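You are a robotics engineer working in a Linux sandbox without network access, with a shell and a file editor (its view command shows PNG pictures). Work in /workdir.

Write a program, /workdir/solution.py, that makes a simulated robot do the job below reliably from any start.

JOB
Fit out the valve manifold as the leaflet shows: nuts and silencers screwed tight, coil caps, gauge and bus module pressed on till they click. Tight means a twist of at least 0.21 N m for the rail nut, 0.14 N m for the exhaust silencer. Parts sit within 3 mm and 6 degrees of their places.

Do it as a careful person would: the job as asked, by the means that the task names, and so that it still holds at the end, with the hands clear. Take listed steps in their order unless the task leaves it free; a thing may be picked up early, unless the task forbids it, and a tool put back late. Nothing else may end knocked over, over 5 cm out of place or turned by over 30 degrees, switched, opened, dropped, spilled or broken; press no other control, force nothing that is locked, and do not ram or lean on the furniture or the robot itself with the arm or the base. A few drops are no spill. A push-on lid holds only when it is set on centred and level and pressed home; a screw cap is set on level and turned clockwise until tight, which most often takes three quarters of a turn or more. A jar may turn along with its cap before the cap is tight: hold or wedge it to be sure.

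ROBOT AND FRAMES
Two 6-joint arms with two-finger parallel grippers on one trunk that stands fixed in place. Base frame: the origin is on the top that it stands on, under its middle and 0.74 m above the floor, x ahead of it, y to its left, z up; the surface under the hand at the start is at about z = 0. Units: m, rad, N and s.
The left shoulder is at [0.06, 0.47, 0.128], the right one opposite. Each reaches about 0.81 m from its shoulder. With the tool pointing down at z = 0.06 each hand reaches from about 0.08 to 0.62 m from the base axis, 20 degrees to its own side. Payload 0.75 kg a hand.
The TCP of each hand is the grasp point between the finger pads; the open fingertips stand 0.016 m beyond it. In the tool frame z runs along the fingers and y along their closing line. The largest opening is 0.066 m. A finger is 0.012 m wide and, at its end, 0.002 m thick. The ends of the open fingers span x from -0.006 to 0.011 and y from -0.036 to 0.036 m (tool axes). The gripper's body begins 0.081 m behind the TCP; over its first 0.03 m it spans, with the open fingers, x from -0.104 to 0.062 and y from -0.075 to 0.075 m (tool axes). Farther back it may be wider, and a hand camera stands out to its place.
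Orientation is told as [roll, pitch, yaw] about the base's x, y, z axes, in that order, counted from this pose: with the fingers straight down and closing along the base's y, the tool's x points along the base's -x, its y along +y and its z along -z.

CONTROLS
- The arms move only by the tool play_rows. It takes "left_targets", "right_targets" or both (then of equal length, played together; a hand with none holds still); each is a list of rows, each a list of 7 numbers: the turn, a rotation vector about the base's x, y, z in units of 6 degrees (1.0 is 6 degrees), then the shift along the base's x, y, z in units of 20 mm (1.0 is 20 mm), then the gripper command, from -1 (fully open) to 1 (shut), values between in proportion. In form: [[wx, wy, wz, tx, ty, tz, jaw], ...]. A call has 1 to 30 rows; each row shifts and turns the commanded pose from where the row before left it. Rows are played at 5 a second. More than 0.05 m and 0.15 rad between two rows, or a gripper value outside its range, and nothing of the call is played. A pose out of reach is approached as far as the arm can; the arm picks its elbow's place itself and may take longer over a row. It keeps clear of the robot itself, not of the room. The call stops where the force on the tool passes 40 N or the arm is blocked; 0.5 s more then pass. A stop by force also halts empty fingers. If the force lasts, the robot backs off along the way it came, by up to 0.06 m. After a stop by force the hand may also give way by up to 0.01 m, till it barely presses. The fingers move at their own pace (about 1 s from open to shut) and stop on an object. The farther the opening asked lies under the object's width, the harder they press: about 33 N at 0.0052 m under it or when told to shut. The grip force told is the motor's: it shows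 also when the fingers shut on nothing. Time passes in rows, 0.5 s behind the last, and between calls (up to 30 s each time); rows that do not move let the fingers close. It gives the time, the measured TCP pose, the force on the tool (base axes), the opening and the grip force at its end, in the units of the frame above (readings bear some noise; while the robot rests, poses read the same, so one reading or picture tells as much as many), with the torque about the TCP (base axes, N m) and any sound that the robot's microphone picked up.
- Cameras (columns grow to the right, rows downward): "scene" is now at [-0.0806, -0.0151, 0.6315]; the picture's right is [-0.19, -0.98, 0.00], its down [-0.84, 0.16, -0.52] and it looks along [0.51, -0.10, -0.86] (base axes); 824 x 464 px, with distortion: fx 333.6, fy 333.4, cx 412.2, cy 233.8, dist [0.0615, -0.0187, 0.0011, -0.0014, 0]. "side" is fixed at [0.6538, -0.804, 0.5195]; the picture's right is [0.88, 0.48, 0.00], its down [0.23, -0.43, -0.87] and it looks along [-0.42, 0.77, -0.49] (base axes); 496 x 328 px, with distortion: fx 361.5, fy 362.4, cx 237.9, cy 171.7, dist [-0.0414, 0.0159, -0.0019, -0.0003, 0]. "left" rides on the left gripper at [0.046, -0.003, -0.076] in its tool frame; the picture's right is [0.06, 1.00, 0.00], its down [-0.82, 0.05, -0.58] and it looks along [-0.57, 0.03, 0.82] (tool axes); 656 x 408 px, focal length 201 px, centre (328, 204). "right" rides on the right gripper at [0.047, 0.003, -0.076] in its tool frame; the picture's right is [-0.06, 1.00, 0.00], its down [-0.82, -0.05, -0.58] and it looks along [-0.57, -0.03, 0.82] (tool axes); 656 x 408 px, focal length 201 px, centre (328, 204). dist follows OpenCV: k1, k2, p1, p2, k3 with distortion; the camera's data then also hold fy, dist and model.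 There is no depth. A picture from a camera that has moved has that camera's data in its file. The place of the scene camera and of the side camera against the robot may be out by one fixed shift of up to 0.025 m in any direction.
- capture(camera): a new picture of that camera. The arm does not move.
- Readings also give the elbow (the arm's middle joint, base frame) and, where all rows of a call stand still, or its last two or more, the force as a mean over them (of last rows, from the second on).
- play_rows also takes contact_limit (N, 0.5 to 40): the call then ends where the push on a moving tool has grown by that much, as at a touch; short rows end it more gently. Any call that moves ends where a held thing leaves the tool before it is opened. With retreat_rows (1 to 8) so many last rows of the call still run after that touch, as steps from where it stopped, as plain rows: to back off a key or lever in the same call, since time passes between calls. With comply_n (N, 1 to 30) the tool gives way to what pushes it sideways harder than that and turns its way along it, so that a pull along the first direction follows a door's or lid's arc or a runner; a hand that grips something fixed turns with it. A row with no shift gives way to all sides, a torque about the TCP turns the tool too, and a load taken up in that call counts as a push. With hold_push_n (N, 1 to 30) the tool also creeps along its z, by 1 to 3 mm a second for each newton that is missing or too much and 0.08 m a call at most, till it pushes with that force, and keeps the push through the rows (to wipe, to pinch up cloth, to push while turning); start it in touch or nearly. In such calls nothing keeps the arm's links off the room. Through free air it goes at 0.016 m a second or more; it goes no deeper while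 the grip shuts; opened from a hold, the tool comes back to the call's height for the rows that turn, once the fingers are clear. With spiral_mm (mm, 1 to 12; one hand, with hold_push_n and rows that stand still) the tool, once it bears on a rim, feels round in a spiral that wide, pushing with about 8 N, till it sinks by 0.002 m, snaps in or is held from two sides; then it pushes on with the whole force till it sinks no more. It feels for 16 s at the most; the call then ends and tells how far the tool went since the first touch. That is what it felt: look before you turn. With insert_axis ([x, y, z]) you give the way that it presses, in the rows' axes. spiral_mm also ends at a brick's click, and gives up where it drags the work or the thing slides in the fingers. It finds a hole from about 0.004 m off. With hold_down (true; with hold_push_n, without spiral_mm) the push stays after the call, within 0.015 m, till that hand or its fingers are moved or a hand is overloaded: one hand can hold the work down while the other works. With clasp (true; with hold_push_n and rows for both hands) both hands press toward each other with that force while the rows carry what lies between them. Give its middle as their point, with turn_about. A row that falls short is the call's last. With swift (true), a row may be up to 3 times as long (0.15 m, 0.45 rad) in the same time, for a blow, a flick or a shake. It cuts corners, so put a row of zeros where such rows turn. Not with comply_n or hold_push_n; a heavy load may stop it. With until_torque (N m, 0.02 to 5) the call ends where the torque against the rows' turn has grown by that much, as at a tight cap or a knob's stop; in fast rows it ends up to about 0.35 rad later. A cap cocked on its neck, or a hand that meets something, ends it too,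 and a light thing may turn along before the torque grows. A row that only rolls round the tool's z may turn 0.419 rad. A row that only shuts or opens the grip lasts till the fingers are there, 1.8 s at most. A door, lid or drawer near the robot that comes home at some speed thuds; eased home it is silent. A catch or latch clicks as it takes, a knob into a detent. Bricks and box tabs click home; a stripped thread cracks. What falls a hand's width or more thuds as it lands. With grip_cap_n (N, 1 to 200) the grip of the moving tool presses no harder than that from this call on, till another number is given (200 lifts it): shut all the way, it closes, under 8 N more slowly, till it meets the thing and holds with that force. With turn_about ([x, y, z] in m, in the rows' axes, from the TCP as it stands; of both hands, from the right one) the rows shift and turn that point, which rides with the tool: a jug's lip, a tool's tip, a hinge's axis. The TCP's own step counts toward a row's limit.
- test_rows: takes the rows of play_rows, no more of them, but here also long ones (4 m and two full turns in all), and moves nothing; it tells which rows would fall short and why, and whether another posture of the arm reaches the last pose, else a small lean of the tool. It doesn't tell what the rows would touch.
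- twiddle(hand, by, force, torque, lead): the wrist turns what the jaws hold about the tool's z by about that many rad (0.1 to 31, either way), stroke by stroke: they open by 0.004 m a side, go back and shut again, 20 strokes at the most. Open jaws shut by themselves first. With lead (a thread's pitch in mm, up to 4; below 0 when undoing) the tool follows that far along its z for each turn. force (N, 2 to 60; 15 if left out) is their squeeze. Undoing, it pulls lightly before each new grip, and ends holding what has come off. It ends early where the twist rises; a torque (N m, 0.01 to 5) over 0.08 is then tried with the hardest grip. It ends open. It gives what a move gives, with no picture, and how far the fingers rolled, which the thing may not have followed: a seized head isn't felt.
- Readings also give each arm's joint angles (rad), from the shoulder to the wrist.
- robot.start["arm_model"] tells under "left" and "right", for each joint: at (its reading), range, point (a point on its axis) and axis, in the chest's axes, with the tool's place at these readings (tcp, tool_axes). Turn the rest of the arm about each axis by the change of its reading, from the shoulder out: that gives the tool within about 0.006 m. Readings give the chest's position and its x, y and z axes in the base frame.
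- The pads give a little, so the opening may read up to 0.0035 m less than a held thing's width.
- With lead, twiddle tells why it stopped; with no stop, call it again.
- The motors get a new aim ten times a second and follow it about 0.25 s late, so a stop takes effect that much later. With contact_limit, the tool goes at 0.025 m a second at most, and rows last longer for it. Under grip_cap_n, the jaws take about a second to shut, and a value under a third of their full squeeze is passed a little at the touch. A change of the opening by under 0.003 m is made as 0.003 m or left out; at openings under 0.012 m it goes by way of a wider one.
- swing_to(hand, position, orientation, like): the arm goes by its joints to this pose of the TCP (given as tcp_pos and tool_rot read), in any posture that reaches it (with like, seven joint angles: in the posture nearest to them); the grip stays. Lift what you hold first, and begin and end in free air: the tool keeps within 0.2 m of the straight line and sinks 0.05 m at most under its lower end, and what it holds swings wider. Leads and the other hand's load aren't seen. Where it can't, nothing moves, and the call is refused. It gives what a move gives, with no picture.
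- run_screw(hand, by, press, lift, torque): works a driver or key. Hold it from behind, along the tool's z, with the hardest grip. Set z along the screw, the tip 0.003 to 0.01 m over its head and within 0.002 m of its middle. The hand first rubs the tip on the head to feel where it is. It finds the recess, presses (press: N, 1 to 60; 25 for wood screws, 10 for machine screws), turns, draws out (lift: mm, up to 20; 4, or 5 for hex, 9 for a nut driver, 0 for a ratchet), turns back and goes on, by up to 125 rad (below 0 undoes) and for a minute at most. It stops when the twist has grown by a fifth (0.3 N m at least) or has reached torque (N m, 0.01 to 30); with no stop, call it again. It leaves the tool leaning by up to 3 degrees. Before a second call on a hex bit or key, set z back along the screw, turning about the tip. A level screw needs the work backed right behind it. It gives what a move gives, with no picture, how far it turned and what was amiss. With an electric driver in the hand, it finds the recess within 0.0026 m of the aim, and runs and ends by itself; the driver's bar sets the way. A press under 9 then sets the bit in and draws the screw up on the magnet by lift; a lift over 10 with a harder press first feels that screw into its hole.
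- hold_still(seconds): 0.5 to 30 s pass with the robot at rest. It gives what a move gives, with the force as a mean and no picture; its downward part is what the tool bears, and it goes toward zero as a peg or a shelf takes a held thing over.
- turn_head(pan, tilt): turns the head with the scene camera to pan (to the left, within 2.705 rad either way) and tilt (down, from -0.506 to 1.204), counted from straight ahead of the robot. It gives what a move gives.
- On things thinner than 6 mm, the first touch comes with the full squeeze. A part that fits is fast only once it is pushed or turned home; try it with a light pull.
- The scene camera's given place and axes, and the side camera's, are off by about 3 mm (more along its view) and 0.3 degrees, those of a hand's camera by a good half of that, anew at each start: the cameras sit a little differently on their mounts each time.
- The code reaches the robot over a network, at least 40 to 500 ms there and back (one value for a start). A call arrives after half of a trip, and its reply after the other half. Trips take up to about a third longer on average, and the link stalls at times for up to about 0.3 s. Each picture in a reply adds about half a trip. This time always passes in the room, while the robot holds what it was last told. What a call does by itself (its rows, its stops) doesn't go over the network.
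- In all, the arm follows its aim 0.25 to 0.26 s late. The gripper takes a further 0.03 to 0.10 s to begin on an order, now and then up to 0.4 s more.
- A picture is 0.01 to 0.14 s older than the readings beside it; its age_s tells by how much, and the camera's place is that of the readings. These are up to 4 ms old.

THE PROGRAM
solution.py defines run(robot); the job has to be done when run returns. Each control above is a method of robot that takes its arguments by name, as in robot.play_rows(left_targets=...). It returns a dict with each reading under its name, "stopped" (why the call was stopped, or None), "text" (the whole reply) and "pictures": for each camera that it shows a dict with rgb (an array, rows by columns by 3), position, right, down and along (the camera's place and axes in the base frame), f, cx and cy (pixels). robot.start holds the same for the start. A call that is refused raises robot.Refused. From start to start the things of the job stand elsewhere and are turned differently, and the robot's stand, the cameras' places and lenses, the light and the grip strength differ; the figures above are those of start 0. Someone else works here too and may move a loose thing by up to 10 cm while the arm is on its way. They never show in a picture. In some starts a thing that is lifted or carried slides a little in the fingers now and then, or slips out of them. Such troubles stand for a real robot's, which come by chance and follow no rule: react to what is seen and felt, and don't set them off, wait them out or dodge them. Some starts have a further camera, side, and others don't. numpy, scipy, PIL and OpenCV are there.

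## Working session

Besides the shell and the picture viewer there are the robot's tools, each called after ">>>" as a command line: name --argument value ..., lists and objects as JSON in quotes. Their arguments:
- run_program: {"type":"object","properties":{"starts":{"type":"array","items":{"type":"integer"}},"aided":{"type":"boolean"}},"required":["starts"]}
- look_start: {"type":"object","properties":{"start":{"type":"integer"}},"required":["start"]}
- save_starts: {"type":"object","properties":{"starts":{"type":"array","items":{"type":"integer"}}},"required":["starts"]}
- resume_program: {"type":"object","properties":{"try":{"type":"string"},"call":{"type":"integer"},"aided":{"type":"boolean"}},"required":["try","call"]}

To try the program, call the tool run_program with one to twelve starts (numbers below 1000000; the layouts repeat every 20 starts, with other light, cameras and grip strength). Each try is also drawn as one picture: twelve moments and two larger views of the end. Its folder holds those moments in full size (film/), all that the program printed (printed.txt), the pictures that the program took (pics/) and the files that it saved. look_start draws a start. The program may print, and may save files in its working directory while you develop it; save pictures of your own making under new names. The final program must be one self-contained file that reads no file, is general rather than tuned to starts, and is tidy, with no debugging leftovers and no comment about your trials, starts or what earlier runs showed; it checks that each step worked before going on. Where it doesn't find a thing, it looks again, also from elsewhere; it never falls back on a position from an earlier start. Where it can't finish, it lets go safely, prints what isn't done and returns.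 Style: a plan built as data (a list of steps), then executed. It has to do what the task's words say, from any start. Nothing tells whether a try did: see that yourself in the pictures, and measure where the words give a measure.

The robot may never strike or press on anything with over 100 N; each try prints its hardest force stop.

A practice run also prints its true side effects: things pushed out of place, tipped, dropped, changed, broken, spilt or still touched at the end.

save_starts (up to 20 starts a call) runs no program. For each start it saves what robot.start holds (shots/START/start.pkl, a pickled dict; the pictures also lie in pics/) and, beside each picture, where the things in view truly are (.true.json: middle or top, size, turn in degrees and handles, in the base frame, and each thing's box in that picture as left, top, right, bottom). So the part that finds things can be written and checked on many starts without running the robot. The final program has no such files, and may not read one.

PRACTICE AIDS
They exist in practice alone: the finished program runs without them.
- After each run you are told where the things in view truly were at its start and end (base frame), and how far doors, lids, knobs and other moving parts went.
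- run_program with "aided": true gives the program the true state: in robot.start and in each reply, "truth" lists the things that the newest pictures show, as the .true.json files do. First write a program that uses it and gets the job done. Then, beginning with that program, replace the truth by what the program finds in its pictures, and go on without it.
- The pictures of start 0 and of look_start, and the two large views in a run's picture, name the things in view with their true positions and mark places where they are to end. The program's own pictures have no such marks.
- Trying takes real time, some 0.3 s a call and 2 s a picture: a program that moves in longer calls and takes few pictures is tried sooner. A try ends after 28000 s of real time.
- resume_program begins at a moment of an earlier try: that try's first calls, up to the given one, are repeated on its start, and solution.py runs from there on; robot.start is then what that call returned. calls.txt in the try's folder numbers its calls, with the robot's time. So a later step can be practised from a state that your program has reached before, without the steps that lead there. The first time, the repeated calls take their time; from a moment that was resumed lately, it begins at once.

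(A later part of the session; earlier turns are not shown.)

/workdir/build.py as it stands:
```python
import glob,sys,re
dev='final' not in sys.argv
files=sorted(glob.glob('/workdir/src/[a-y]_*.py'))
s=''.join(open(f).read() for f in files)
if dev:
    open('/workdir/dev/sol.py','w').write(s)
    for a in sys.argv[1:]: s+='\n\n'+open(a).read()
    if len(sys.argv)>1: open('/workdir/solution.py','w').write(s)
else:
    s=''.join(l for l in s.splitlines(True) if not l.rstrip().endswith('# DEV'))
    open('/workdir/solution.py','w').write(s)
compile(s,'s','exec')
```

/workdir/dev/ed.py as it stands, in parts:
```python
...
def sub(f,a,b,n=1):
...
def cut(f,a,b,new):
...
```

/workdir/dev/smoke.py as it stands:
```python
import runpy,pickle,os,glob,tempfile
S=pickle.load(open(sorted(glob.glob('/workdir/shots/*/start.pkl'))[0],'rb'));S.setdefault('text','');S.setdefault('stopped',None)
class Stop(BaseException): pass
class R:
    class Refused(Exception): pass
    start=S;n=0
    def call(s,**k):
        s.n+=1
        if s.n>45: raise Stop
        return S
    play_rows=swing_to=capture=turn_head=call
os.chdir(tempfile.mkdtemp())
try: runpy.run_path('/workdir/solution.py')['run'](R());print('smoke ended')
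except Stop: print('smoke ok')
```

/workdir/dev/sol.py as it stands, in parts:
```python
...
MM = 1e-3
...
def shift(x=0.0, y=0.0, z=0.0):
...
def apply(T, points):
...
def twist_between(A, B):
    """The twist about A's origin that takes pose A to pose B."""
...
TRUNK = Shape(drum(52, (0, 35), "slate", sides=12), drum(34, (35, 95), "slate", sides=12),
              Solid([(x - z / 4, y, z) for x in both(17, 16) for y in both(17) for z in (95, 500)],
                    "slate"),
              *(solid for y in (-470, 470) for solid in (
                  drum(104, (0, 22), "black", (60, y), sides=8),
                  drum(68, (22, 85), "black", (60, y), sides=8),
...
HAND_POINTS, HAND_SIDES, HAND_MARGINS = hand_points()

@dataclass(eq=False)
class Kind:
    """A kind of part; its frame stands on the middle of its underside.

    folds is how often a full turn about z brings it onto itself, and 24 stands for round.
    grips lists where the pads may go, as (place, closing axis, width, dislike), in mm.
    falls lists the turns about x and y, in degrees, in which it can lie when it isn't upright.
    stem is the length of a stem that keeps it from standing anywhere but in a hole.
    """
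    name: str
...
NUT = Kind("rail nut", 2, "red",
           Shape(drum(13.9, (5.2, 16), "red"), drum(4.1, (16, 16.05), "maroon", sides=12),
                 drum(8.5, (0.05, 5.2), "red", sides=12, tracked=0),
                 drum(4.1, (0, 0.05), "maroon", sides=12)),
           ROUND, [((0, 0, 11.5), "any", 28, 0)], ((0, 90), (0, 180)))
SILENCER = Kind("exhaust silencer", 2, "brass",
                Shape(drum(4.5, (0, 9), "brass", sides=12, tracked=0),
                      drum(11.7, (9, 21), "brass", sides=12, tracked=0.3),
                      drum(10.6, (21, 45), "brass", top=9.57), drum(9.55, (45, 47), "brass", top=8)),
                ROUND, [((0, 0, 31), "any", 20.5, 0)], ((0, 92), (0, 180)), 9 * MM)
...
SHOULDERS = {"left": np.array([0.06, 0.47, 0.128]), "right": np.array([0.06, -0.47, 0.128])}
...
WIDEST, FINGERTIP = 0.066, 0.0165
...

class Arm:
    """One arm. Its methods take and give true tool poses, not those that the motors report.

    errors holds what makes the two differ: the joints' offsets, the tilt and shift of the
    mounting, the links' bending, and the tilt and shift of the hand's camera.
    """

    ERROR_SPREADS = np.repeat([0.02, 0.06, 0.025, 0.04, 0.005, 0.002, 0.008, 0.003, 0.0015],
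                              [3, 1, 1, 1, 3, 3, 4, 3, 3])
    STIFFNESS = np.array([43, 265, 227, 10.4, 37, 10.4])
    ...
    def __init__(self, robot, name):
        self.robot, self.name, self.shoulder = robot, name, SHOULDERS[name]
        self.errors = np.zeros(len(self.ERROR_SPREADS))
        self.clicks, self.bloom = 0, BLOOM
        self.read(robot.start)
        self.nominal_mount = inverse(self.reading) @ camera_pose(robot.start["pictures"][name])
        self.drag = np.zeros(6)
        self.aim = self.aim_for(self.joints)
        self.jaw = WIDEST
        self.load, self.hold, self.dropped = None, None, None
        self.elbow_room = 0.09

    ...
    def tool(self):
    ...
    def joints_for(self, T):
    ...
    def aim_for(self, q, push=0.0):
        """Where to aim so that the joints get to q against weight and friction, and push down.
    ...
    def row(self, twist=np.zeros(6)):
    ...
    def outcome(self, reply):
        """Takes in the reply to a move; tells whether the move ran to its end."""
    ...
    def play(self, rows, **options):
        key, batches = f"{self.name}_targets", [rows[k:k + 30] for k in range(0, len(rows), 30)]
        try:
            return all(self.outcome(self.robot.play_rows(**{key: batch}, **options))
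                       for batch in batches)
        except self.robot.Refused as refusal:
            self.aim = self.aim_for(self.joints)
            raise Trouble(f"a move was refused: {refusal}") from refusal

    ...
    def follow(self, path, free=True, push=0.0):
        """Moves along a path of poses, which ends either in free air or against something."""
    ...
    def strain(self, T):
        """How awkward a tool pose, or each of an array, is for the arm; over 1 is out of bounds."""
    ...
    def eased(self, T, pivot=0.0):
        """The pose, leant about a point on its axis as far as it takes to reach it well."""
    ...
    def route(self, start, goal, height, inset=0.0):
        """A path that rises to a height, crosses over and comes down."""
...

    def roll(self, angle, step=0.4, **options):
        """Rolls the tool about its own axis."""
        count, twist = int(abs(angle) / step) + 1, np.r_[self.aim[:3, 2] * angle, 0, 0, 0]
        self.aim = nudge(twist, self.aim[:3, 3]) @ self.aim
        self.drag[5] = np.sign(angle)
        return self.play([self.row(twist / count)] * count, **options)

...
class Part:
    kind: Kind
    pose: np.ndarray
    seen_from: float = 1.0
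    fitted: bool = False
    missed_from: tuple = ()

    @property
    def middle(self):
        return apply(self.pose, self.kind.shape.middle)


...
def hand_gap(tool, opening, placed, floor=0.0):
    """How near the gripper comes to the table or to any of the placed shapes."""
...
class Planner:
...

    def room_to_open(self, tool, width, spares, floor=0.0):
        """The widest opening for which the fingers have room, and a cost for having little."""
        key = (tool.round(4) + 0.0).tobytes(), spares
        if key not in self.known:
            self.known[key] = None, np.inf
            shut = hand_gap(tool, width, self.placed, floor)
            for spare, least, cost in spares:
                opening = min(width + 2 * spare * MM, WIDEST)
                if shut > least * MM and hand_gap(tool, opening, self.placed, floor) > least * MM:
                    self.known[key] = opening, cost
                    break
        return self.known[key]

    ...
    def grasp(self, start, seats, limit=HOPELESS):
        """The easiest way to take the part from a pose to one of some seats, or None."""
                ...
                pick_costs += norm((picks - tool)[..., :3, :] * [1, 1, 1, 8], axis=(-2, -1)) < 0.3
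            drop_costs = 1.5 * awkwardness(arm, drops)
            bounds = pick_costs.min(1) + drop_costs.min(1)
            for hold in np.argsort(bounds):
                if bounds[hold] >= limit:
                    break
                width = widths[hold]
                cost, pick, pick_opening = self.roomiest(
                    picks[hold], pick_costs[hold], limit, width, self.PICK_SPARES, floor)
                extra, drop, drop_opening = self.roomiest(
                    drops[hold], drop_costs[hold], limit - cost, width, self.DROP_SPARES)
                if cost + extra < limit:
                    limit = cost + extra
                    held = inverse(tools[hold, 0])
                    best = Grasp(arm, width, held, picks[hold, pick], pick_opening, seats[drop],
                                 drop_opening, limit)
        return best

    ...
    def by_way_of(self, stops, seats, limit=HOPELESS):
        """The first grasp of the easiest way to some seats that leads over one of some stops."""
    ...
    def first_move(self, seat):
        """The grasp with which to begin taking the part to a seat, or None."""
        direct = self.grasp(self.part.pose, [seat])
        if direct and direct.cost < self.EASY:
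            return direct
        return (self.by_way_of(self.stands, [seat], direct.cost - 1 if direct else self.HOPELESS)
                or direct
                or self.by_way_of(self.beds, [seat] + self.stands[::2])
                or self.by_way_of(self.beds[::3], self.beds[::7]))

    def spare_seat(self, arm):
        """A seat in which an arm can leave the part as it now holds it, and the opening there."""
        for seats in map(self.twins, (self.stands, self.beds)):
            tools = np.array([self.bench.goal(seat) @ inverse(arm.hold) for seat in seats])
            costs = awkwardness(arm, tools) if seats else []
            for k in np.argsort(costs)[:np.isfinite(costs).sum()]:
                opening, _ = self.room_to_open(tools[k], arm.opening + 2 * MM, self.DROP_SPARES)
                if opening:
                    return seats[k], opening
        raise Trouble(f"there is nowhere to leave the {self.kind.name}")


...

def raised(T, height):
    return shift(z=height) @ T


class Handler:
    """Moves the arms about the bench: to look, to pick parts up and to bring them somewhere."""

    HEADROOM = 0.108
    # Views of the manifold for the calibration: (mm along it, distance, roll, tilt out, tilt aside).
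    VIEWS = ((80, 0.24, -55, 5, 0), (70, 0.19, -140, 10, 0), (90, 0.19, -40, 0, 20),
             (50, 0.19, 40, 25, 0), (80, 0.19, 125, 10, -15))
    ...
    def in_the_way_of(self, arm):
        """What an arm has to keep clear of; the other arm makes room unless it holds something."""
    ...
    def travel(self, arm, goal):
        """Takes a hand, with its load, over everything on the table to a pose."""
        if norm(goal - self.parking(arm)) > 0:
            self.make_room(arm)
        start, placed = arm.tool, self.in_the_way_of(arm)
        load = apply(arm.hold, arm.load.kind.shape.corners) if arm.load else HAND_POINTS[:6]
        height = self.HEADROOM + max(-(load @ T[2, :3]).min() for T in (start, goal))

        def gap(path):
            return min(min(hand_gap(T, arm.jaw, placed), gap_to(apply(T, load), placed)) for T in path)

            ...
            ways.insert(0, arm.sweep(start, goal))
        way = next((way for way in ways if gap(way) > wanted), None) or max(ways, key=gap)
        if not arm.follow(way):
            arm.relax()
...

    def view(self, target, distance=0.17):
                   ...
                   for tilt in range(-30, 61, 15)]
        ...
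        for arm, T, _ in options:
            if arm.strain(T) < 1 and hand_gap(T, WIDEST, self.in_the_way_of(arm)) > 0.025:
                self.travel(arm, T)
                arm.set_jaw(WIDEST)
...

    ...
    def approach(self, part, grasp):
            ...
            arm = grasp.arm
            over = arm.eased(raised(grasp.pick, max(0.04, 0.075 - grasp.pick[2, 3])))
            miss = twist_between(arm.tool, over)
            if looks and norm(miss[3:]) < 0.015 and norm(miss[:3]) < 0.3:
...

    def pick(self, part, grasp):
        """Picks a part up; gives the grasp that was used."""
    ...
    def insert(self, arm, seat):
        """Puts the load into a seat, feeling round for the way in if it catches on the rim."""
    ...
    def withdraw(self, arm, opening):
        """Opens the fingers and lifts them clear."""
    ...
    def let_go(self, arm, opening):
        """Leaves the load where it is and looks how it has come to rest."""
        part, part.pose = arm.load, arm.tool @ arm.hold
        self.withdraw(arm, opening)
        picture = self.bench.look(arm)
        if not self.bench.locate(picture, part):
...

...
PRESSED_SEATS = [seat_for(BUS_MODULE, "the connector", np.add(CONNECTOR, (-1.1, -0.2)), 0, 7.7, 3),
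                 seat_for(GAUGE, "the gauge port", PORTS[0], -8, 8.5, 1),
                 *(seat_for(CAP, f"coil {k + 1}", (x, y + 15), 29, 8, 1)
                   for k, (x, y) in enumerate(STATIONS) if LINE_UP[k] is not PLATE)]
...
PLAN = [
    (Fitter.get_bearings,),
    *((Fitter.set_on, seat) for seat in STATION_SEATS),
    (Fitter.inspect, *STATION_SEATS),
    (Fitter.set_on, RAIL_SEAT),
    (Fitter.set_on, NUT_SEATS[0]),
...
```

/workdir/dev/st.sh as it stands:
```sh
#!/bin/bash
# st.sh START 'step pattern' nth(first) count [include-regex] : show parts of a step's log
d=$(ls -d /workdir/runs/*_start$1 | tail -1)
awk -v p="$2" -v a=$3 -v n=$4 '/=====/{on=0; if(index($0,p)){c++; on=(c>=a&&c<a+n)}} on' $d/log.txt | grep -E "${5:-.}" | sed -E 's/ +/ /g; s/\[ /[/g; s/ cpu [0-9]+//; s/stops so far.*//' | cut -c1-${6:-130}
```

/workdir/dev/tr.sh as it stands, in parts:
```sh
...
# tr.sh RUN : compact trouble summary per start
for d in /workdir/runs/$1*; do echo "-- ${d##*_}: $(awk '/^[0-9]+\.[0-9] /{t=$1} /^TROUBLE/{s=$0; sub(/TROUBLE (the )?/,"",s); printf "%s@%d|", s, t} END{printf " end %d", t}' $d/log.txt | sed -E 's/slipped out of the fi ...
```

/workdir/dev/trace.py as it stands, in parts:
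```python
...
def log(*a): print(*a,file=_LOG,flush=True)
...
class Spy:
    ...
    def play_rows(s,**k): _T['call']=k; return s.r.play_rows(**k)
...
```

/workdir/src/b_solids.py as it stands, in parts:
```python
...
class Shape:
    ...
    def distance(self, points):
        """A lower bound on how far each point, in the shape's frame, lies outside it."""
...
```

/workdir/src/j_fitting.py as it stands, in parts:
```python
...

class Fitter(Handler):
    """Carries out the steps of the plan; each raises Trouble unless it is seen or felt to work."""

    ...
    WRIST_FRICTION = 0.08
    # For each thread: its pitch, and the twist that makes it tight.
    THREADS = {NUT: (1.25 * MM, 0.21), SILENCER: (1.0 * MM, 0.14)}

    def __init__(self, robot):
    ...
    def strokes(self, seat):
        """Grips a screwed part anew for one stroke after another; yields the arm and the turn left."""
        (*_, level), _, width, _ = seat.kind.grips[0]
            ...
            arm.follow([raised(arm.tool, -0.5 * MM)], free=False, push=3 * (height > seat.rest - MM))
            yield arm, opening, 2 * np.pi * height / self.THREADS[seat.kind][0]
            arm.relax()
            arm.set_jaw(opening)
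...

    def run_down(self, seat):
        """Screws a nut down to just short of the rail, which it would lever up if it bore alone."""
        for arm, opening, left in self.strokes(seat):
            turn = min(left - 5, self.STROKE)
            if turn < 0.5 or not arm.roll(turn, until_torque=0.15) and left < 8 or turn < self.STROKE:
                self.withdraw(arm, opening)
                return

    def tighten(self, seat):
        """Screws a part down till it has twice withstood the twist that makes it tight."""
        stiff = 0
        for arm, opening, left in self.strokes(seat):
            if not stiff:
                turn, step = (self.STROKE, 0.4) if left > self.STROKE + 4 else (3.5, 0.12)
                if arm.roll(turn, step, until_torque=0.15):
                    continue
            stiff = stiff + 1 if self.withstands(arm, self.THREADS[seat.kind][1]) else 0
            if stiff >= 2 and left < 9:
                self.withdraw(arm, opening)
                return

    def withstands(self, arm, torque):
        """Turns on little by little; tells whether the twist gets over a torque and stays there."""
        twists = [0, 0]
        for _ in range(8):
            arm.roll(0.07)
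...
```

```bash
cd /workdir && cat dev/ed.py && cat > /tmp/e1.py <<'E'
import sys; sys.path.insert(0,'/workdir/dev')
from ed import *
sub('e','''    def roll(self, angle, step=0.4, **options):''','''    def hover(self, T):
        """The pose from which the tool comes down to T."""
        return self.eased(raised(T, max(0.04, 0.075 - T[2, 3])))

    def passes(self, path):
        """Whether the arm can follow a path without meeting the robot; if in doubt, it asks."""
        path = path[::-(1 + len(path) // 28)][::-1]
        if not any(map(near_trunk, path)):
            return True
        aims = [self.aim] + [self.aim_for(self.joints_for(T)) for T in path]
        rows = [self.row(twist_between(A, B)) for A, B in zip(aims, aims[1:])]
        try:
            return "would meet" not in self.robot.test_rows(**{self.key: rows})["text"]
        except self.robot.Refused:
            return False

    def can_work_at(self, T):
        """Whether the tool can come down to a pose, with some play, without meeting the robot."""
        if not near_trunk(T):
            return True
        play = [shift(-3 * MM, y * MM, -2 * MM) @ T for y in (-3, 3)]
        return self.passes(self.route(self.tool, self.hover(T), 0.2)[::-6][::-1] + play)

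    def roll(self, angle, step=0.4, **options):''')
sub('e','''        self.robot, self.name, self.shoulder = robot, name, SHOULDERS[name]
''','''        self.robot, self.name, self.shoulder = robot, name, SHOULDERS[name]
        self.key = f"{name}_targets"
''')
sub('e','''        key, batches = f"{self.name}_targets", [rows[k:k + 30] for k in range(0, len(rows), 30)]
        try:
            return all(self.outcome(self.robot.play_rows(**{key: batch}, **options))''','''        batches = [rows[k:k + 30] for k in range(0, len(rows), 30)]
        try:
            return all(self.outcome(self.robot.play_rows(**{self.key: batch}, **options))''')
sub('e','''class Arm:
''','''def raised(T, height):
    return shift(z=height) @ T


def near_trunk(tool):
    return TRUNK.distance(apply(tool, HAND_POINTS)).min() < 0.055


class Arm:
''')
sub('i','''def raised(T, height):
    return shift(z=height) @ T


''','')
sub('i','''            over = arm.eased(raised(grasp.pick, max(0.04, 0.075 - grasp.pick[2, 3])))
''','''            over = arm.hover(grasp.pick)
''')
sub('i','''        way = next((way for way in ways if gap(way) > wanted), None) or max(ways, key=gap)
        if not arm.follow(way):''','''        clear = (way for way in ways if gap(way) > wanted and arm.passes(way))
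        if not arm.follow(next(clear, None) or max(ways, key=gap)):''')
sub('i','''            if arm.strain(T) < 1 and hand_gap(T, WIDEST, self.in_the_way_of(arm)) > 0.025:
''','''            if (arm.strain(T) < 1 and hand_gap(T, WIDEST, self.in_the_way_of(arm)) > 0.025
                    and arm.can_work_at(T)):
''')
sub('h','''    def room_to_open(self, tool, width, spares, floor=0.0):
        """The widest opening for which the fingers have room, and a cost for having little."""
        key = (tool.round(4) + 0.0).tobytes(), spares''','''    def room_to_open(self, tool, arm, width, spares, floor=0.0):
        """The widest opening for which the fingers have room, and a cost for having little."""
        key = (tool.round(4) + 0.0).tobytes(), arm, spares''')
sub('h','''                    self.known[key] = opening, cost
                    break''','''                    if arm.can_work_at(tool):
                        self.known[key] = opening, cost
                    break''')
sub('h','''limit, width, self.PICK_SPARES, floor)''','''limit, arm, width, self.PICK_SPARES, floor)''')
sub('h','''limit - cost, width, self.DROP_SPARES)''','''limit - cost, arm, width, self.DROP_SPARES)''')
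sub('h','''                opening, _ = self.room_to_open(tools[k], arm.opening + 2 * MM, self.DROP_SPARES)''','''                width = arm.opening + 2 * MM
                opening, _ = self.room_to_open(tools[k], arm, width, self.DROP_SPARES)''')
# nuts
sub('j','''    # For each thread: its pitch, and the twist that makes it tight.
    THREADS = {NUT: (1.25 * MM, 0.21), SILENCER: (1.0 * MM, 0.14)}
''','''    THREADS = {NUT: Thread(1.25 * MM, 0.21, 3 * MM), SILENCER: Thread(1.0 * MM, 0.14, 1.5 * MM)}
''')
sub('j','''class Fitter(Handler):''','''@dataclass
class Thread:
    """A thread's pitch, the twist that makes it tight, and how high its part may then stand."""
    pitch: float
    tight: float
    proud: float


class Fitter(Handler):''')
sub('j','''        """Grips a screwed part anew for one stroke after another; yields the arm and the turn left."""''','''        """Grips a screwed part for one stroke after another; yields arm, opening and height."""''')
sub('j','''            yield arm, opening, 2 * np.pi * height / self.THREADS[seat.kind][0]
''','''            yield arm, opening, height
''')
cut('j','''    def run_down(self, seat):''','''    def withstands(''','''    def run_down(self, seat):
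        """Screws a nut down to just short of the rail, which it would lever up if it bore alone."""
        part, lead = self.fitted[seat], self.THREADS[seat.kind].pitch / (2 * np.pi)
        for arm, opening, height in self.strokes(seat):
            turn = min((height - MM) / lead, (seat.rest - 1.3 * MM) / lead - part.turned, self.STROKE)
            part.turned += turn
            bears = turn < 0.5 or not arm.roll(turn, until_torque=0.15) and height < 2 * MM
            if bears or turn < self.STROKE:
                self.withdraw(arm, opening)
                return

    def tighten(self, seat):
        """Screws a part down till it has twice withstood the twist that makes it tight."""
        thread, stiff = self.THREADS[seat.kind], 0
        for arm, opening, height in self.strokes(seat):
            if not stiff:
                turn, step = (self.STROKE, 0.4) if height > 1.4 * thread.pitch else (3.5, 0.12)
                if arm.roll(turn, step, until_torque=0.15):
                    continue
            stiff = stiff + 1 if self.withstands(arm, thread.tight) else 0
            if stiff >= 2 and height < thread.proud:
                self.withdraw(arm, opening)
                return

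''')
sub('g','''    missed_from: tuple = ()
''','''    turned: float = 0.0
    missed_from: tuple = ()
''')
E
python /tmp/e1.py && python build.py && sed -n '/def run_down/,/def withstands/p' src/j_fitting.py | tail -5; sed -n '/^class Shape/,/^def /p' src/b_solids.py | grep -A14 "def distance"
```

```text
import glob
def path(f): return glob.glob(f'/workdir/src/{f}_*.py')[0] if len(f)==1 else f
def sub(f,a,b,n=1):
    f=path(f); s=open(f).read(); assert s.count(a)>=1,(f,a); assert n==0 or s.count(a)==1,('many',a); open(f,'w').write(s.replace(a,b))
def cut(f,a,b,new):
    f=path(f); s=open(f).read(); i=s.index(a); j=s.index(b,i+1) if b else len(s); open(f,'w').write(s[:i]+new+s[j:])
            if stiff >= 2 and height < thread.proud:
                self.withdraw(arm, opening)
                return

    def withstands(self, arm, torque):
    def distance(self, points):
        """A lower bound on how far each point, in the shape's frame, lies outside it."""
        heights = self.planes[:, :, :3] @ points.T + self.planes[:, :, 3:]
        return heights.max(1).min(0)


def gap_to(points, placed, margins=0.0, enough=0.05):
```

```bash
cd /workdir && for s in 126 129 135; do echo "== $s"; grep -n -B6 -m1 "force" runs/026_start$s/log.txt | sed -E 's/ +/ /g' | cut -c1-200; n=$(grep -n -m1 "force" runs/026_start$s/log.txt | cut -d: -f1); head -$n runs/026_start$s/log.txt | grep ===== | tail -1; done
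```

```text
== 126
1535-1171.8 r n2 [329.2 64. 79. ] F [-5. -9. 2.] Mz -0.02 op 17.3/33
1536- pushed 12
1537-1172.8 r n2 [329. 64. 78.7] F [14. 27. 19.] Mz 0.00 op 17.3/33
1538- pushed 17
1539-1173.8 r n2 [328.9 63.9 78.7] F [-4. 1. 9.] Mz -0.17 op 17.3/33
1540- pushed 22
1541:1175.0 r n2 [328.8 64. 79. ] F [4. 8. 3.] Mz 0.03 op 17.3/33 stopped in row 2 (right hand): the force on the tool passed its limit at 40 N (the readings are from after the stop); the commanded po
===== press on coil cap (coil 3)
== 129
1718-1291.5 r n2 [373.1 111.9 50.9] F [15. 24. 6.] Mz 0.16 op 40.0/32
1719- pushed 6
1720-1292.6 r n2 [372.8 110.6 50.8] F [ 6. 20. 8.] Mz -0.37 op 40.0/33
1721- pushed 12
1722-1293.7 r n2 [372.1 110.8 50.7] F [-2. 14. 10.] Mz -0.54 op 40.0/33
1723- pushed 17
1724:1294.7 r n2 [372.4 109.7 51.4] F [-5. -4. 1.] Mz 0.11 op 40.2/33 stopped in row 2 (right hand): the force on the tool passed its limit at 40 N (the readings are from after the stop); the commande
===== press on gauge (the gauge port)
== 135
1685-1320.4 r n2 [383.6 -3. 56.7] F [3. 8. 9.] Mz 0.01 op 41.4/28
1686- pushed 12
1687-1321.4 r n2 [383.5 -3.1 56.5] F [-2. 6. 8.] Mz -0.24 op 41.4/28
1688- pushed 17
1689-1322.5 r n2 [383.5 -3.2 55.9] F [ 3. 15. 13.] Mz -0.29 op 41.4/28
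1690- pushed 22
1691:1323.6 r n2 [383.4 -4.2 53.8] F [-6. -8. -3.] Mz 0.02 op 41.4/28 stopped in row 2 (right hand): the force on the tool passed its limit at 40 N (the readings are from after the stop); the commande
===== press on bus module (the connector)
```

```bash
cd /workdir && for s in 129 124; do echo "== $s"; dev/st.sh $s 'press on gauge' 1 3 'choose|TROUBLE|lowered|confirm|pick miss|locate|check gauge|snap' 130; done; for s in 120 122 123 125 126 135 139; do echo "== $s $(dev/st.sh $s 'press on gauge' 1 3 'choose|needle' 100 | sed -E 's/ t\[.*//; s/needle r\[\S+ \S+//' | tr '\n' ' ')"; done
```

```text
== 129
 choose right cost 11.5 the rack [141.7 -328.1 -1. ] slant 15
 check gauge 0.92 d=0.14 [142.7 -327.5 0.9] moved [1.1 0.6 1.9] lean 0
 pick miss [-0.2 -0.1 -1.1] cost 1.2
 lowered gauge True r[-0. 0.1 -0.1] t[-0.2 0.5 1.2] None
 locate gauge 0.89 r[-0.2 0.5 151. ] t[0.2 -0.8 1.1] None
 choose right cost 10.3 the rack [395.1 -129.2 5.3] slant 0
 check gauge 0.85 d=0.14 [394.7 -129.4 5.4] moved [-0.3 -0.2 0.1] lean 1
 pick miss [-0.4 -0.4 -1.5] cost 0.0
 lowered gauge True r[0.2 0. 0. ] t[-0.6 0.5 1.3] None
 locate gauge 0.84 r[0.2 2.6 148.7] t[-0.2 -1.2 0.6] None
 choose right cost 10.3 the rack [394.3 -129. 4.9] slant 2
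 check gauge 0.87 d=0.14 [394.3 -129. 5.2] moved [-0.1 -0. 0.3] lean 2
 pick miss [-0.4 -0.7 -1.6] cost 0.1
 lowered gauge True r[-0.3 -0. 0. ] t[0.4 -0.5 1.4] None
 locate gauge 0.84 r[2.2 0. -15. ] t[0.1 1.6 0.9] None
 choose right cost 10.3 the rack [394.2 -129.5 5.2] slant 2
 check gauge 0.85 d=0.14 [394. -129.7 5.4] moved [-0.2 -0.2 0.2] lean 2
 pick miss [-0.6 -0.3 -1. ] cost 0.1
 lowered gauge True r[-0.2 -0.1 0.1] t[0.6 -0.4 1.4] None
 locate gauge 0.84 r[1.9 -0.2 -15.2] t[-0.1 1.4 0.7] None
 choose right cost 10.3 the rack [394.4 -129.4 5.2] slant 2
 check gauge 0.86 d=0.14 [394.1 -129.1 5.3] moved [-0.2 0.3 0.2] lean 2
 pick miss [-0.1 0.1 -1.1] cost 0.1
 lowered gauge True r[-0.8 -0.1 0.2] t[-0.3 0.1 1.1] None
 locate gauge 0.84 r[-1.1 -1.1 -173.3] t[0.1 -0.8 0.9] None
 choose right cost 10.3 the rack [394.8 -129.4 5. ] slant 2
 check gauge 0.86 d=0.14 [394.3 -129.7 5.1] moved [-0.5 -0.3 0.2] lean 2
 pick miss [-0.5 -0.7 -0.8] cost 0.1
 lowered gauge True r[-0.2 -0.2 -0.1] t[0.4 -0.3 1.5] None
 locate gauge 0.84 r[1.7 -0.7 15.1] t[-0.2 1.3 0.2] None
TROUBLE the gauge can't be turned the right way
 choose right cost 10.3 the rack [394.5 -129.6 4.7] slant 2
 check gauge 0.87 d=0.14 [394.4 -129.4 5.3] moved [-0.2 0.2 0.6] lean 2
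 pick miss [-0.2 -0.7 -1.1] cost 0.1
 lowered gauge True r[-0.4 0. 0. ] t[0.7 -0.3 1.6] None
 locate gauge 0.82 r[1.7 -0.9 30.2] t[-0.2 1.4 0.5] None
 choose right cost 10.2 the gauge port [394.3 -129.4 5.1] slant 44
 check gauge 0.89 d=0.12 [393.6 -128.4 4.6] moved [-0.7 1. -0.5] lean 1
 pick miss [-0.1 -0.2 -1.3] cost 10.4
 lowered gauge False r[0.1 0.7 -0.1] t[-1.6 0.9 7.1] None
 lowered gauge False r[0.2 0.5 0.1] t[-1.2 0.5 7. ] None
 lowered gauge True r[-0.5 5.3 -0.3] t[0.2 -0.4 1. ] None
 locate gauge 0.47 r[0. -0.6 -14.6] t[0.3 0.6 1.3] None
 check gauge 0.85 d=0.12 [372.4 118.1 18.7] moved [-1.5 1.7 -0.1] lean 2
 confirm the gauge port True r[0.1 -1.5 -1.4] t[2.1 0.1 -0.3]
1316.7 l n2 [372.7 119.9 71.8] F [11. -11. 20.] Mz -0.03 op 0.0/24 heard: snap
== 124
 choose right cost 5.1 the rack [361.8 -261.7 20.7] slant 45
 check gauge 0.96 d=0.13 [361.6 -261.8 21.6] moved [-0.2 -0.1 0.9] lean 91
 check gauge 0.94 d=0.13 [361.6 -261.1 21.3] moved [-0. 0.7 -0.3] lean 91
 pick miss [-0.6 0.2 -0.2] cost 3.8
 lowered gauge False r[-0.1 0.1 0.1] t[-0.1 -0.4 11.2] None
 lowered gauge False r[-0.1 0.1 -0.1] t[-0.4 -0.4 11.2] None
 lowered gauge False r[0.3 -0.3 -0.2] t[-2.3 1.7 3.9] None
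TROUBLE the gauge has shifted too far in the fingers
 locate gauge 0.93 r[-3.6 -3. 163.2] t[-0.5 0.2 0.2] None
 choose left cost 2.2 the gauge port [140.8 22.6 3.7] slant 17
 check gauge 0.98 d=0.14 [140.9 23.8 3.6] moved [0. 1.2 -0.2] lean 52
 pick miss [0.6 -0.2 -0.1] cost 2.2
 lowered gauge False r[3.1 0.2 -0. ] t[-1.2 1.4 9.9] None
 lowered gauge False r[0.1 -0.2 -0.2] t[-0.2 -0.1 8.4] None
 lowered gauge True r[0. -0.8 1.6] t[-1.6 -0.3 0.9] None
1157.4 l n2 [384. 25.1 59.5] F [-9. 1. 6.] Mz 0.32 op 42.3/32 heard: snap
 confirm the gauge port True r[0. 0. 0.] t[0. 0. 0.]
== 120  choose right cost 0.2 the gauge port [543.1 -323. 0.7] slant 1   0.]   0.]   0.] 
== 122  choose right cost 0.6 the gauge port [204.6 -323. -1.1] slant 0   0.]   0.]   0.] 
== 123  choose right cost 0.6 the gauge port [454.2 -131.2 -0.9] slant 8   0.]   0.]   0.] 
== 125  choose right cost 3.9 the rack [242.1 -342.2 -1. ] slant 0  choose left cost 3.5 the gauge port [353.3 -122.4 5.4] slant 30   1.]   0.]   0.] 
== 126  choose left cost 0.3 the gauge port [151.8 -64.2 -0.8] slant 0   0.]   0.]   0.]   0.]   0.]   0.] 
== 135  choose right cost 0.4 the gauge port [61. -249.4 -0.6] slant 0   -3.]   0.]   0.] 
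== 139  choose right cost 0.2 the gauge port [356.7 -394.7 -0. ] slant 0   3.]   0.]   0.] 
```

```bash
cd /workdir && cat > /tmp/e2.py <<'E'
import sys; sys.path.insert(0,'/workdir/dev')
from ed import *
sub('h','''        return (self.by_way_of(self.stands, [seat], direct.cost - 1 if direct else self.HOPELESS)
''','''        limit = direct.cost - 1 - 3 * self.part.moves if direct else self.HOPELESS
        return (self.by_way_of(self.stands, [seat], limit)
''')
sub('g','''    turned: float = 0.0
''','''    moves: int = 0
    turned: float = 0.0
''')
sub('i','''        part, part.pose = arm.load, arm.tool @ arm.hold
        self.withdraw''','''        part, part.pose = arm.load, arm.tool @ arm.hold
        part.moves += 1
        self.withdraw''')
E
python /tmp/e2.py; python build.py; cat dev/vt.py | head -50; sed -n '/^def by_needle/,/^def /p' src/f_search.py; grep -h "sight" runs/026*/log.txt | sed -E 's/ +/ /g; s/\.[0-9] / /g; s/\. / /g' | cut -c1-170
```

```text
import sys; sys.path[:0]=['/workdir','/workdir/dev']
import pickle,json,time
from sol import *
import sol,kin
from mont import mont
np.set_printoptions(precision=2,suppress=True,linewidth=200)
def draw(pic,placed,sc=2,tracked=None,box=None,gam=1):
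    im=pic.rgb[:,:,::-1]
    if gam!=1: im=255*(im/255)**gam
    x0,y0,x1,y1=box or (0,0,*pic.size)
    im=cv2.warpAffine(im.astype('u1'),np.array([[sc,0,(0.5-x0)*sc-.5],[0,sc,(0.5-y0)*sc-.5]],float),(int((x1-x0)*sc),int((y1-y0)*sc)),flags=cv2.INTER_CUBIC)
    if placed:
        line=outline(pic,placed,tracked if tracked is not None else range(len(placed)))
        for u in line.uv: cv2.circle(im,tuple(int(v) for v in (((u-[x0,y0]+.5)*sc-.5)*16).round()),12,(255,0,255),-1,cv2.LINE_AA,4)
    return im
def label(im,t): cv2.putText(im,str(t),(3,12),0,0.42,(0,255,255),1); return im
def free(r,t): return np.diag(np.r_[np.broadcast_to(r,3)*DEG,np.broadcast_to(t,3)*MM])
def oldpic(e):
    pic=Picture(e[5]); h=e[1]; tool=kin.tcp(e[4],h); pic.tool=tool; pic.mount=inverse(tool)@pic.pose
    pic.riders=fingers(inverse(pic.mount),e[4][h+'_opening']); return pic
import glob
def kept(f):
    d=pickle.load(open(f,'rb'));pic=Picture(d['data']);pic.pose=d['pose'];pic.riders=[(s,T) for s,T in zip(FINGERS.values(),d['riders'])];pic.d=d;pic.name=f.split('start')[1].replace('/k/',':')[:-4];return pic
def tags(pat): return [(f,pickle.load(open(f,'rb'))['tag']) for f in sorted(glob.glob(f'/workdir/runs/{pat}/k/*.pkl'))]
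def sheet(ims,cols,out='a'):
    h=max(i.shape[0] for i in ims);w=max(i.shape[1] for i in ims);S=np.zeros((h*((len(ims)-1)//cols+1),w*cols,3),'u1')
    for k,i in enumerate(ims): S[k//cols*h:,k%cols*w:][:i.shape[0],:i.shape[1]]=i
    cv2.imwrite(f'/workdir/v/{out}.png',S)
def tri(obs):
    A=0;b=0
    for pic,uv in obs:
        d=pic.pose[:3,:3]@pic.rays(np.array(uv,float))[0];P=np.eye(3)-np.outer(d,d);A=A+P;b=b+P@pic.pose[:3,3]
    p=np.linalg.solve(A,b);return p,[round(norm(pic.pixels(p)-uv),1) for pic,uv in obs]
KIND={k.name:k for k in KINDS}
def tpose(t): return pose(rot_z(t['yaw']*DEG),np.array(t['centre'])*[1,1,0])
SH={k.name:k.shape for k in KINDS}|{'L%d'%i:s for i,s in enumerate(LINKS)}|{'F%d'%i:s for i,s in FINGERS.items()}
def kept(run,n):
    f=glob.glob(f'/workdir/runs/{run}/k/{n:03d}.pkl')[0]
    d=pickle.load(open(f,'rb'));pic=Picture(d['data']);pic.pose=d['pose'];pic.riders=[(SH[s],T) for s,T in d['riders']];pic.d=d;pic.name=f.split('start')[1].replace('/k/',':')[:-4]
    b=Bench([],d['manifold'],d['manifold']@d['leaflet']);b.parts=[Part(KIND[n],T,sf,fi) for n,T,fi,sf in d['parts']];pic.b=b;return pic
sol.log=print;sol.keep=lambda *a:0
def kept(run,n=None):
    f=run if n is None else glob.glob(f'/workdir/runs/{run}/k/{n:03d}.pkl')[0]
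    d=pickle.load(open(f,'rb'))
    b=Bench([],d['manifold'],d['manifold']@d['leaflet']);b.parts=[Part(KIND[n],T,sf,fi) for n,T,fi,sf in d['parts']]
    pic=Picture(d['data'],d['pose'],[(SH[s],T) for s,T in d['riders']],b.placed());pic.d=d;pic.name=f.split('start')[1].replace('/k/',':')[:-4];pic.b=b;return pic
sol.off=lambda *a:'';sol.truth_near=lambda *a:''
def scat(x,y,c=None,s=None,t='',W=320,H=200,yr=None):
    x=np.asarray(x,float);y=np.asarray(y,float);im=np.full((H,W,3),255,'u1');y0,y1=yr or (y.min()-1e-9,y.max());x0,x1=x.min()-1e-9,x.max()
    Y=lambda v:int(H-8-(v-y0)/(y1-y0)*(H-24));st=10**np.floor(np.log10((y1-y0)/2.5))
def by_needle(picture, T):
    """The pose of a gauge at T with the turn that its needle shows, if that can be seen."""
    angles = np.arange(360) * DEG
    lines = np.linspace(0, 14, 15) + 1j * np.linspace(-1.5, 1.5, 13)[:, None]
    left, middle, right = (
        shades_on_top(picture, GAUGE.shape, T, np.multiply.outer(np.exp(1j * angles), lines + aside))
        for aside in (-2.5j, 0, 2.5j))
    ridge = np.minimum(left, right) - middle
    clearness = (np.sign(ridge) * np.sqrt(np.abs(ridge))).mean(2).max(1)
    eye = apply(inverse(T), picture.pose[:3, 3]) - GAUGE.shape.high * UP
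    if clearness.max() < 0.2 or norm(eye) > min(0.3, 6 * eye[2]):
        return T
    return T @ pose(rot_z(angles[clearness.argmax()] - NEEDLE))


def blemish(picture, shape, T, others):
 sight [68 69 71 74 81 81 71 71 70 68 68.5] r[-0 -0 -0.2] t[-3 -0 -0.3] ([0.302, -0.103, 0.097], -90.0, 3, [0.09, 0.104]) [ 301 -102 90.9]
 sight [69 70 70 73 72 74 83 83 71 70 71 ] r[-0 0 0 ] t[ 5 -0 -0.9] ([0.302, -0.094, 0.097], -90.0, 1, [0.089, 0.104]) [301 -91 91.3]
 sight [68 71 72 71 84 85 76 71 71 67 66.9] r[-0 -0 0.3] t[ 1 -0 -2.1] ([0.251, -0.052, 0.094], 90.0, 0, [0.087, 0.101]) [251 -50 87.9]
 sight [55 56 57 57 57 68 68 55 55 54 53.6] r[0 0 0.1] t[1 0 0.2] ([0.252, 0.002, 0.097], -90.0, 1, [0.09, 0.105]) [254 2 92 ]
 sight [56 58 58 59 58 70 71 59 58 57 56.5] r[-0 0 0.1] t[ 2 0 -0.3] ([0.301, -0.002, 0.096], -90.0, 1, [0.089, 0.103]) [302 -4 89.6]
 sight [69 71 71 71 77 82 77 71 70 68 66.2] r[-0 0 -0 ] t[-0 -0 -0.9] ([0.252, 0.102, 0.096], -90.0, 0, [0.09, 0.102]) [253 105 89.4]
 sight [38 45 47 55 53 73 57 55 53 54 51.9] r[-0 0 -0 ] t[-0 -0 -0.3] ([0.302, 0.049, 0.097], -90.0, 0, [0.09, 0.104]) [301 47 89.6]
 sight [71 72 71 70 73 80 76 70 69 70 70.1] r[-0 -0 -0.1] t[ 0 0 -1.6] ([0.301, -0.1, 0.094], 90.0, 1, [0.087, 0.102]) [300 -99 89.2]
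 sight [74 76 77 74 75 86 86 73 73 71 72.3] r[-0 -0 -0.1] t[ 1 -0 -0.3] ([0.301, 0.099, 0.093], 90.0, 0, [0.086, 0.099]) [295 96 87.7]
 sight [76 76 75 73 86 89 76 73 73 69 71.3] r[-0 -0 -0.1] t[-0 -1 -0.5] ([0.301, 0.1, 0.097], 90.0, 0, [0.091, 0.103]) [296 97 91 ]
 sight [58 59 59 59 68 68 68 58 57 54 53.6] r[-0 0 0 ] t[ 1 -0 -2.6] ([0.301, -0.102, 0.094], -90.0, 1, [0.088, 0.1]) [ 300 -100 87.6]
 sight [51 58 58 58 57 64 65 65 54 49 50.2] r[-0 0 -0.4] t[ 4 -0 -2 ] ([0.301, -0.102, 0.096], 90.0, 0, [0.089, 0.103]) [ 308 -104 90.7]
 sight [49 51 56 54 56 69 69 69 52 52 52.6] r[-0 0 0 ] t[ 2 -0 -0.7] ([0.301, -0.101, 0.097], 90.0, 1, [0.09, 0.104]) [ 309 -102 91.4]
 sight [68 68 72 72 84 84 73 72 72 72 68.7] r[-0 -0 0 ] t[-2 0 0.2] ([0.252, -0.047, 0.098], 90.0, 0, [0.091, 0.104]) [250 -46 91.2]
 sight [63 66 65 66 66 79 78 75 68 67 64.1] r[-0 0 -0.1] t[1 0 1.5] ([0.202, -0.002, 0.096], -90.0, 1, [0.088, 0.104]) [205 -6 91.4]
```

```bash
cd /workdir && cat > dev/only_gauge.py <<'E'
PLAN[1:]=[(Fitter.press_on,PRESSED_SEATS[1])]
_p=Arm.passes
def _passes(self,path):
    r=_p(self,path)
    if not r or near_trunk(path[-1]): log('  passes',r,path[-1][:3,3]*1e3)
    return r
Arm.passes=_passes
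E
python build.py dev/trace.py dev/only_gauge.py && python dev/smoke.py 2>&1 | tail -3
```

```text
smoke ok
```

>>> run_program --starts '[137,157,149]' --aided true

```text
start 137: the program ran to its end; ended at 178 s after 180 calls; force stops 0; side effects: none; picture: runs/028_start137/film.png
truly, at the start (base frame, m): blue valve middle [0.135, 0.213, 0.019], turned 175.0 degrees; green valve middle [0.205, 0.209, 0.019], turned -146.0 degrees; blue valve middle [0.252, 0.309, 0.019], turned -19.0 degrees; blanking plate middle [0.448, -0.068, 0.017], turned -10.0 degrees; green valve middle [0.414, 0.413, 0.019], turned 155.0 degrees; blue valve middle [0.196, 0.124, 0.019], turned 99.0 degrees; clamp rail middle [0.385, 0.155, 0.006], turned 90.0 degrees; coil cap middle [0.125, -0.212, 0.013], turned 120.0 degrees; coil cap middle [0.204, -0.173, 0.013], turned 60.0 degrees; coil cap middle [0.251, -0.451, 0.013], turned -176.0 degrees; coil cap middle [0.187, -0.405, 0.013], turned 178.0 degrees; coil cap middle [0.288, -0.355, 0.013], turned 17.0 degrees; rail nut middle [0.148, -0.018, 0.008], turned 154.0 degrees; rail nut middle [0.585, 0.242, 0.008], turned 176.0 degrees; exhaust silencer middle [0.308, -0.281, 0.024], turned -113.0 degrees; exhaust silencer middle [0.45, -0.164, 0.024], turned 41.0 degrees
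truly, at the end (base frame, m): blue valve middle [0.135, 0.213, 0.019], turned 175.0 degrees; green valve middle [0.205, 0.209, 0.019], turned -146.0 degrees; blue valve middle [0.252, 0.309, 0.019], turned -19.0 degrees; blanking plate middle [0.448, -0.068, 0.017], turned -10.0 degrees; green valve middle [0.414, 0.413, 0.019], turned 155.0 degrees; blue valve middle [0.196, 0.124, 0.019], turned 99.0 degrees; clamp rail middle [0.385, 0.155, 0.006], turned 90.0 degrees; coil cap middle [0.125, -0.212, 0.013], turned 120.0 degrees; coil cap middle [0.204, -0.173, 0.013], turned 60.0 degrees; coil cap middle [0.251, -0.451, 0.013], turned -176.0 degrees; coil cap middle [0.187, -0.405, 0.013], turned 178.0 degrees; coil cap middle [0.288, -0.355, 0.013], turned 17.0 degrees; rail nut middle [0.148, -0.018, 0.008], turned 154.0 degrees; rail nut middle [0.585, 0.242, 0.008], turned 176.0 degrees; exhaust silencer middle [0.308, -0.281, 0.024], turned -113.0 degrees; exhaust silencer middle [0.45, -0.164, 0.024], turned 41.0 degrees
The manifold is fitted out.

start 157: the program ran to its end; ended at 163 s after 175 calls; force stops 0; side effects: none; picture: runs/028_start157/film.png
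truly, at the start (base frame, m): blue valve middle [0.135, 0.213, 0.019], turned 175.0 degrees; green valve middle [0.205, 0.209, 0.019], turned -146.0 degrees; blue valve middle [0.252, 0.309, 0.019], turned -19.0 degrees; blanking plate middle [0.448, -0.068, 0.017], turned -10.0 degrees; green valve middle [0.414, 0.413, 0.019], turned 155.0 degrees; blue valve middle [0.196, 0.124, 0.019], turned 99.0 degrees; clamp rail middle [0.385, 0.155, 0.006], turned 90.0 degrees; coil cap middle [0.125, -0.212, 0.013], turned 120.0 degrees; coil cap middle [0.204, -0.173, 0.013], turned 60.0 degrees; coil cap middle [0.251, -0.451, 0.013], turned -176.0 degrees; coil cap middle [0.187, -0.405, 0.013], turned 178.0 degrees; coil cap middle [0.288, -0.355, 0.013], turned 17.0 degrees; rail nut middle [0.148, -0.018, 0.008], turned 154.0 degrees; rail nut middle [0.585, 0.242, 0.008], turned 176.0 degrees; exhaust silencer middle [0.308, -0.281, 0.024], turned -113.0 degrees; exhaust silencer middle [0.45, -0.164, 0.024], turned 41.0 degrees
truly, at the end (base frame, m): blue valve middle [0.135, 0.213, 0.019], turned 175.0 degrees; green valve middle [0.205, 0.209, 0.019], turned -146.0 degrees; blue valve middle [0.252, 0.309, 0.019], turned -19.0 degrees; blanking plate middle [0.448, -0.068, 0.017], turned -10.0 degrees; green valve middle [0.414, 0.413, 0.019], turned 155.0 degrees; blue valve middle [0.196, 0.124, 0.019], turned 99.0 degrees; clamp rail middle [0.385, 0.155, 0.006], turned 90.0 degrees; coil cap middle [0.125, -0.212, 0.013], turned 120.0 degrees; coil cap middle [0.204, -0.173, 0.013], turned 60.0 degrees; coil cap middle [0.251, -0.451, 0.013], turned -176.0 degrees; coil cap middle [0.187, -0.405, 0.013], turned 178.0 degrees; coil cap middle [0.288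, -0.355, 0.013], turned 17.0 degrees; rail nut middle [0.148, -0.018, 0.008], turned 154.0 degrees; rail nut middle [0.585, 0.242, 0.008], turned 176.0 degrees; exhaust silencer middle [0.308, -0.281, 0.024], turned -113.0 degrees; exhaust silencer middle [0.45, -0.164, 0.024], turned 41.0 degrees
The manifold is fitted out.

start 149: the program ran to its end; ended at 367 s after 423 calls; force stops 0; side effects: none; picture: runs/028_start149/film.png
truly, at the start (base frame, m): blue valve middle [0.588, 0.506, 0.019], turned 161.0 degrees; green valve middle [0.339, 0.313, 0.019], turned -34.0 degrees; blue valve middle [0.225, 0.539, 0.019], turned -67.0 degrees; blanking plate middle [0.489, 0.499, 0.017], turned -157.0 degrees; green valve middle [0.274, 0.314, 0.019], turned -104.0 degrees; blue valve middle [0.386, 0.421, 0.019], turned 11.0 degrees; clamp rail middle [0.49, -0.121, 0.006], turned 69.0 degrees; coil cap middle [0.437, 0.058, 0.013], turned 63.0 degrees; coil cap middle [0.235, -0.108, 0.013], turned 161.0 degrees; coil cap middle [0.18, -0.092, 0.013], turned -139.0 degrees; coil cap middle [0.324, -0.238, 0.013], turned 91.0 degrees; coil cap middle [0.079, -0.159, 0.013], turned 155.0 degrees; rail nut middle [0.45, 0.308, 0.008], turned -23.0 degrees; rail nut middle [0.146, 0.236, 0.008], turned -161.0 degrees; exhaust silencer middle [0.461, 0.187, 0.024], turned -116.0 degrees; exhaust silencer middle [0.32, -0.085, 0.024], turned 0.0 degrees
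truly, at the end (base frame, m): blue valve middle [0.588, 0.506, 0.019], turned 161.0 degrees; green valve middle [0.339, 0.313, 0.019], turned -34.0 degrees; blue valve middle [0.225, 0.539, 0.019], turned -67.0 degrees; blanking plate middle [0.489, 0.499, 0.017], turned -157.0 degrees; green valve middle [0.274, 0.314, 0.019], turned -104.0 degrees; blue valve middle [0.386, 0.421, 0.019], turned 11.0 degrees; clamp rail middle [0.49, -0.121, 0.006], turned 69.0 degrees; coil cap middle [0.437, 0.058, 0.013], turned 63.0 degrees; coil cap middle [0.235, -0.108, 0.013], turned 161.0 degrees; coil cap middle [0.18, -0.092, 0.013], turned -139.0 degrees; coil cap middle [0.324, -0.238, 0.013], turned 91.0 degrees; coil cap middle [0.079, -0.159, 0.013], turned 155.0 degrees; rail nut middle [0.45, 0.308, 0.008], turned -23.0 degrees; rail nut middle [0.146, 0.236, 0.008], turned -161.0 degrees; exhaust silencer middle [0.461, 0.187, 0.024], turned -116.0 degrees; exhaust silencer middle [0.32, -0.085, 0.024], turned -1.0 degrees
press on gauge (the gauge port): the gauge is not where it was
press on gauge (the gauge port): the gauge has shifted too far in the fingers
The manifold is fitted out.
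```

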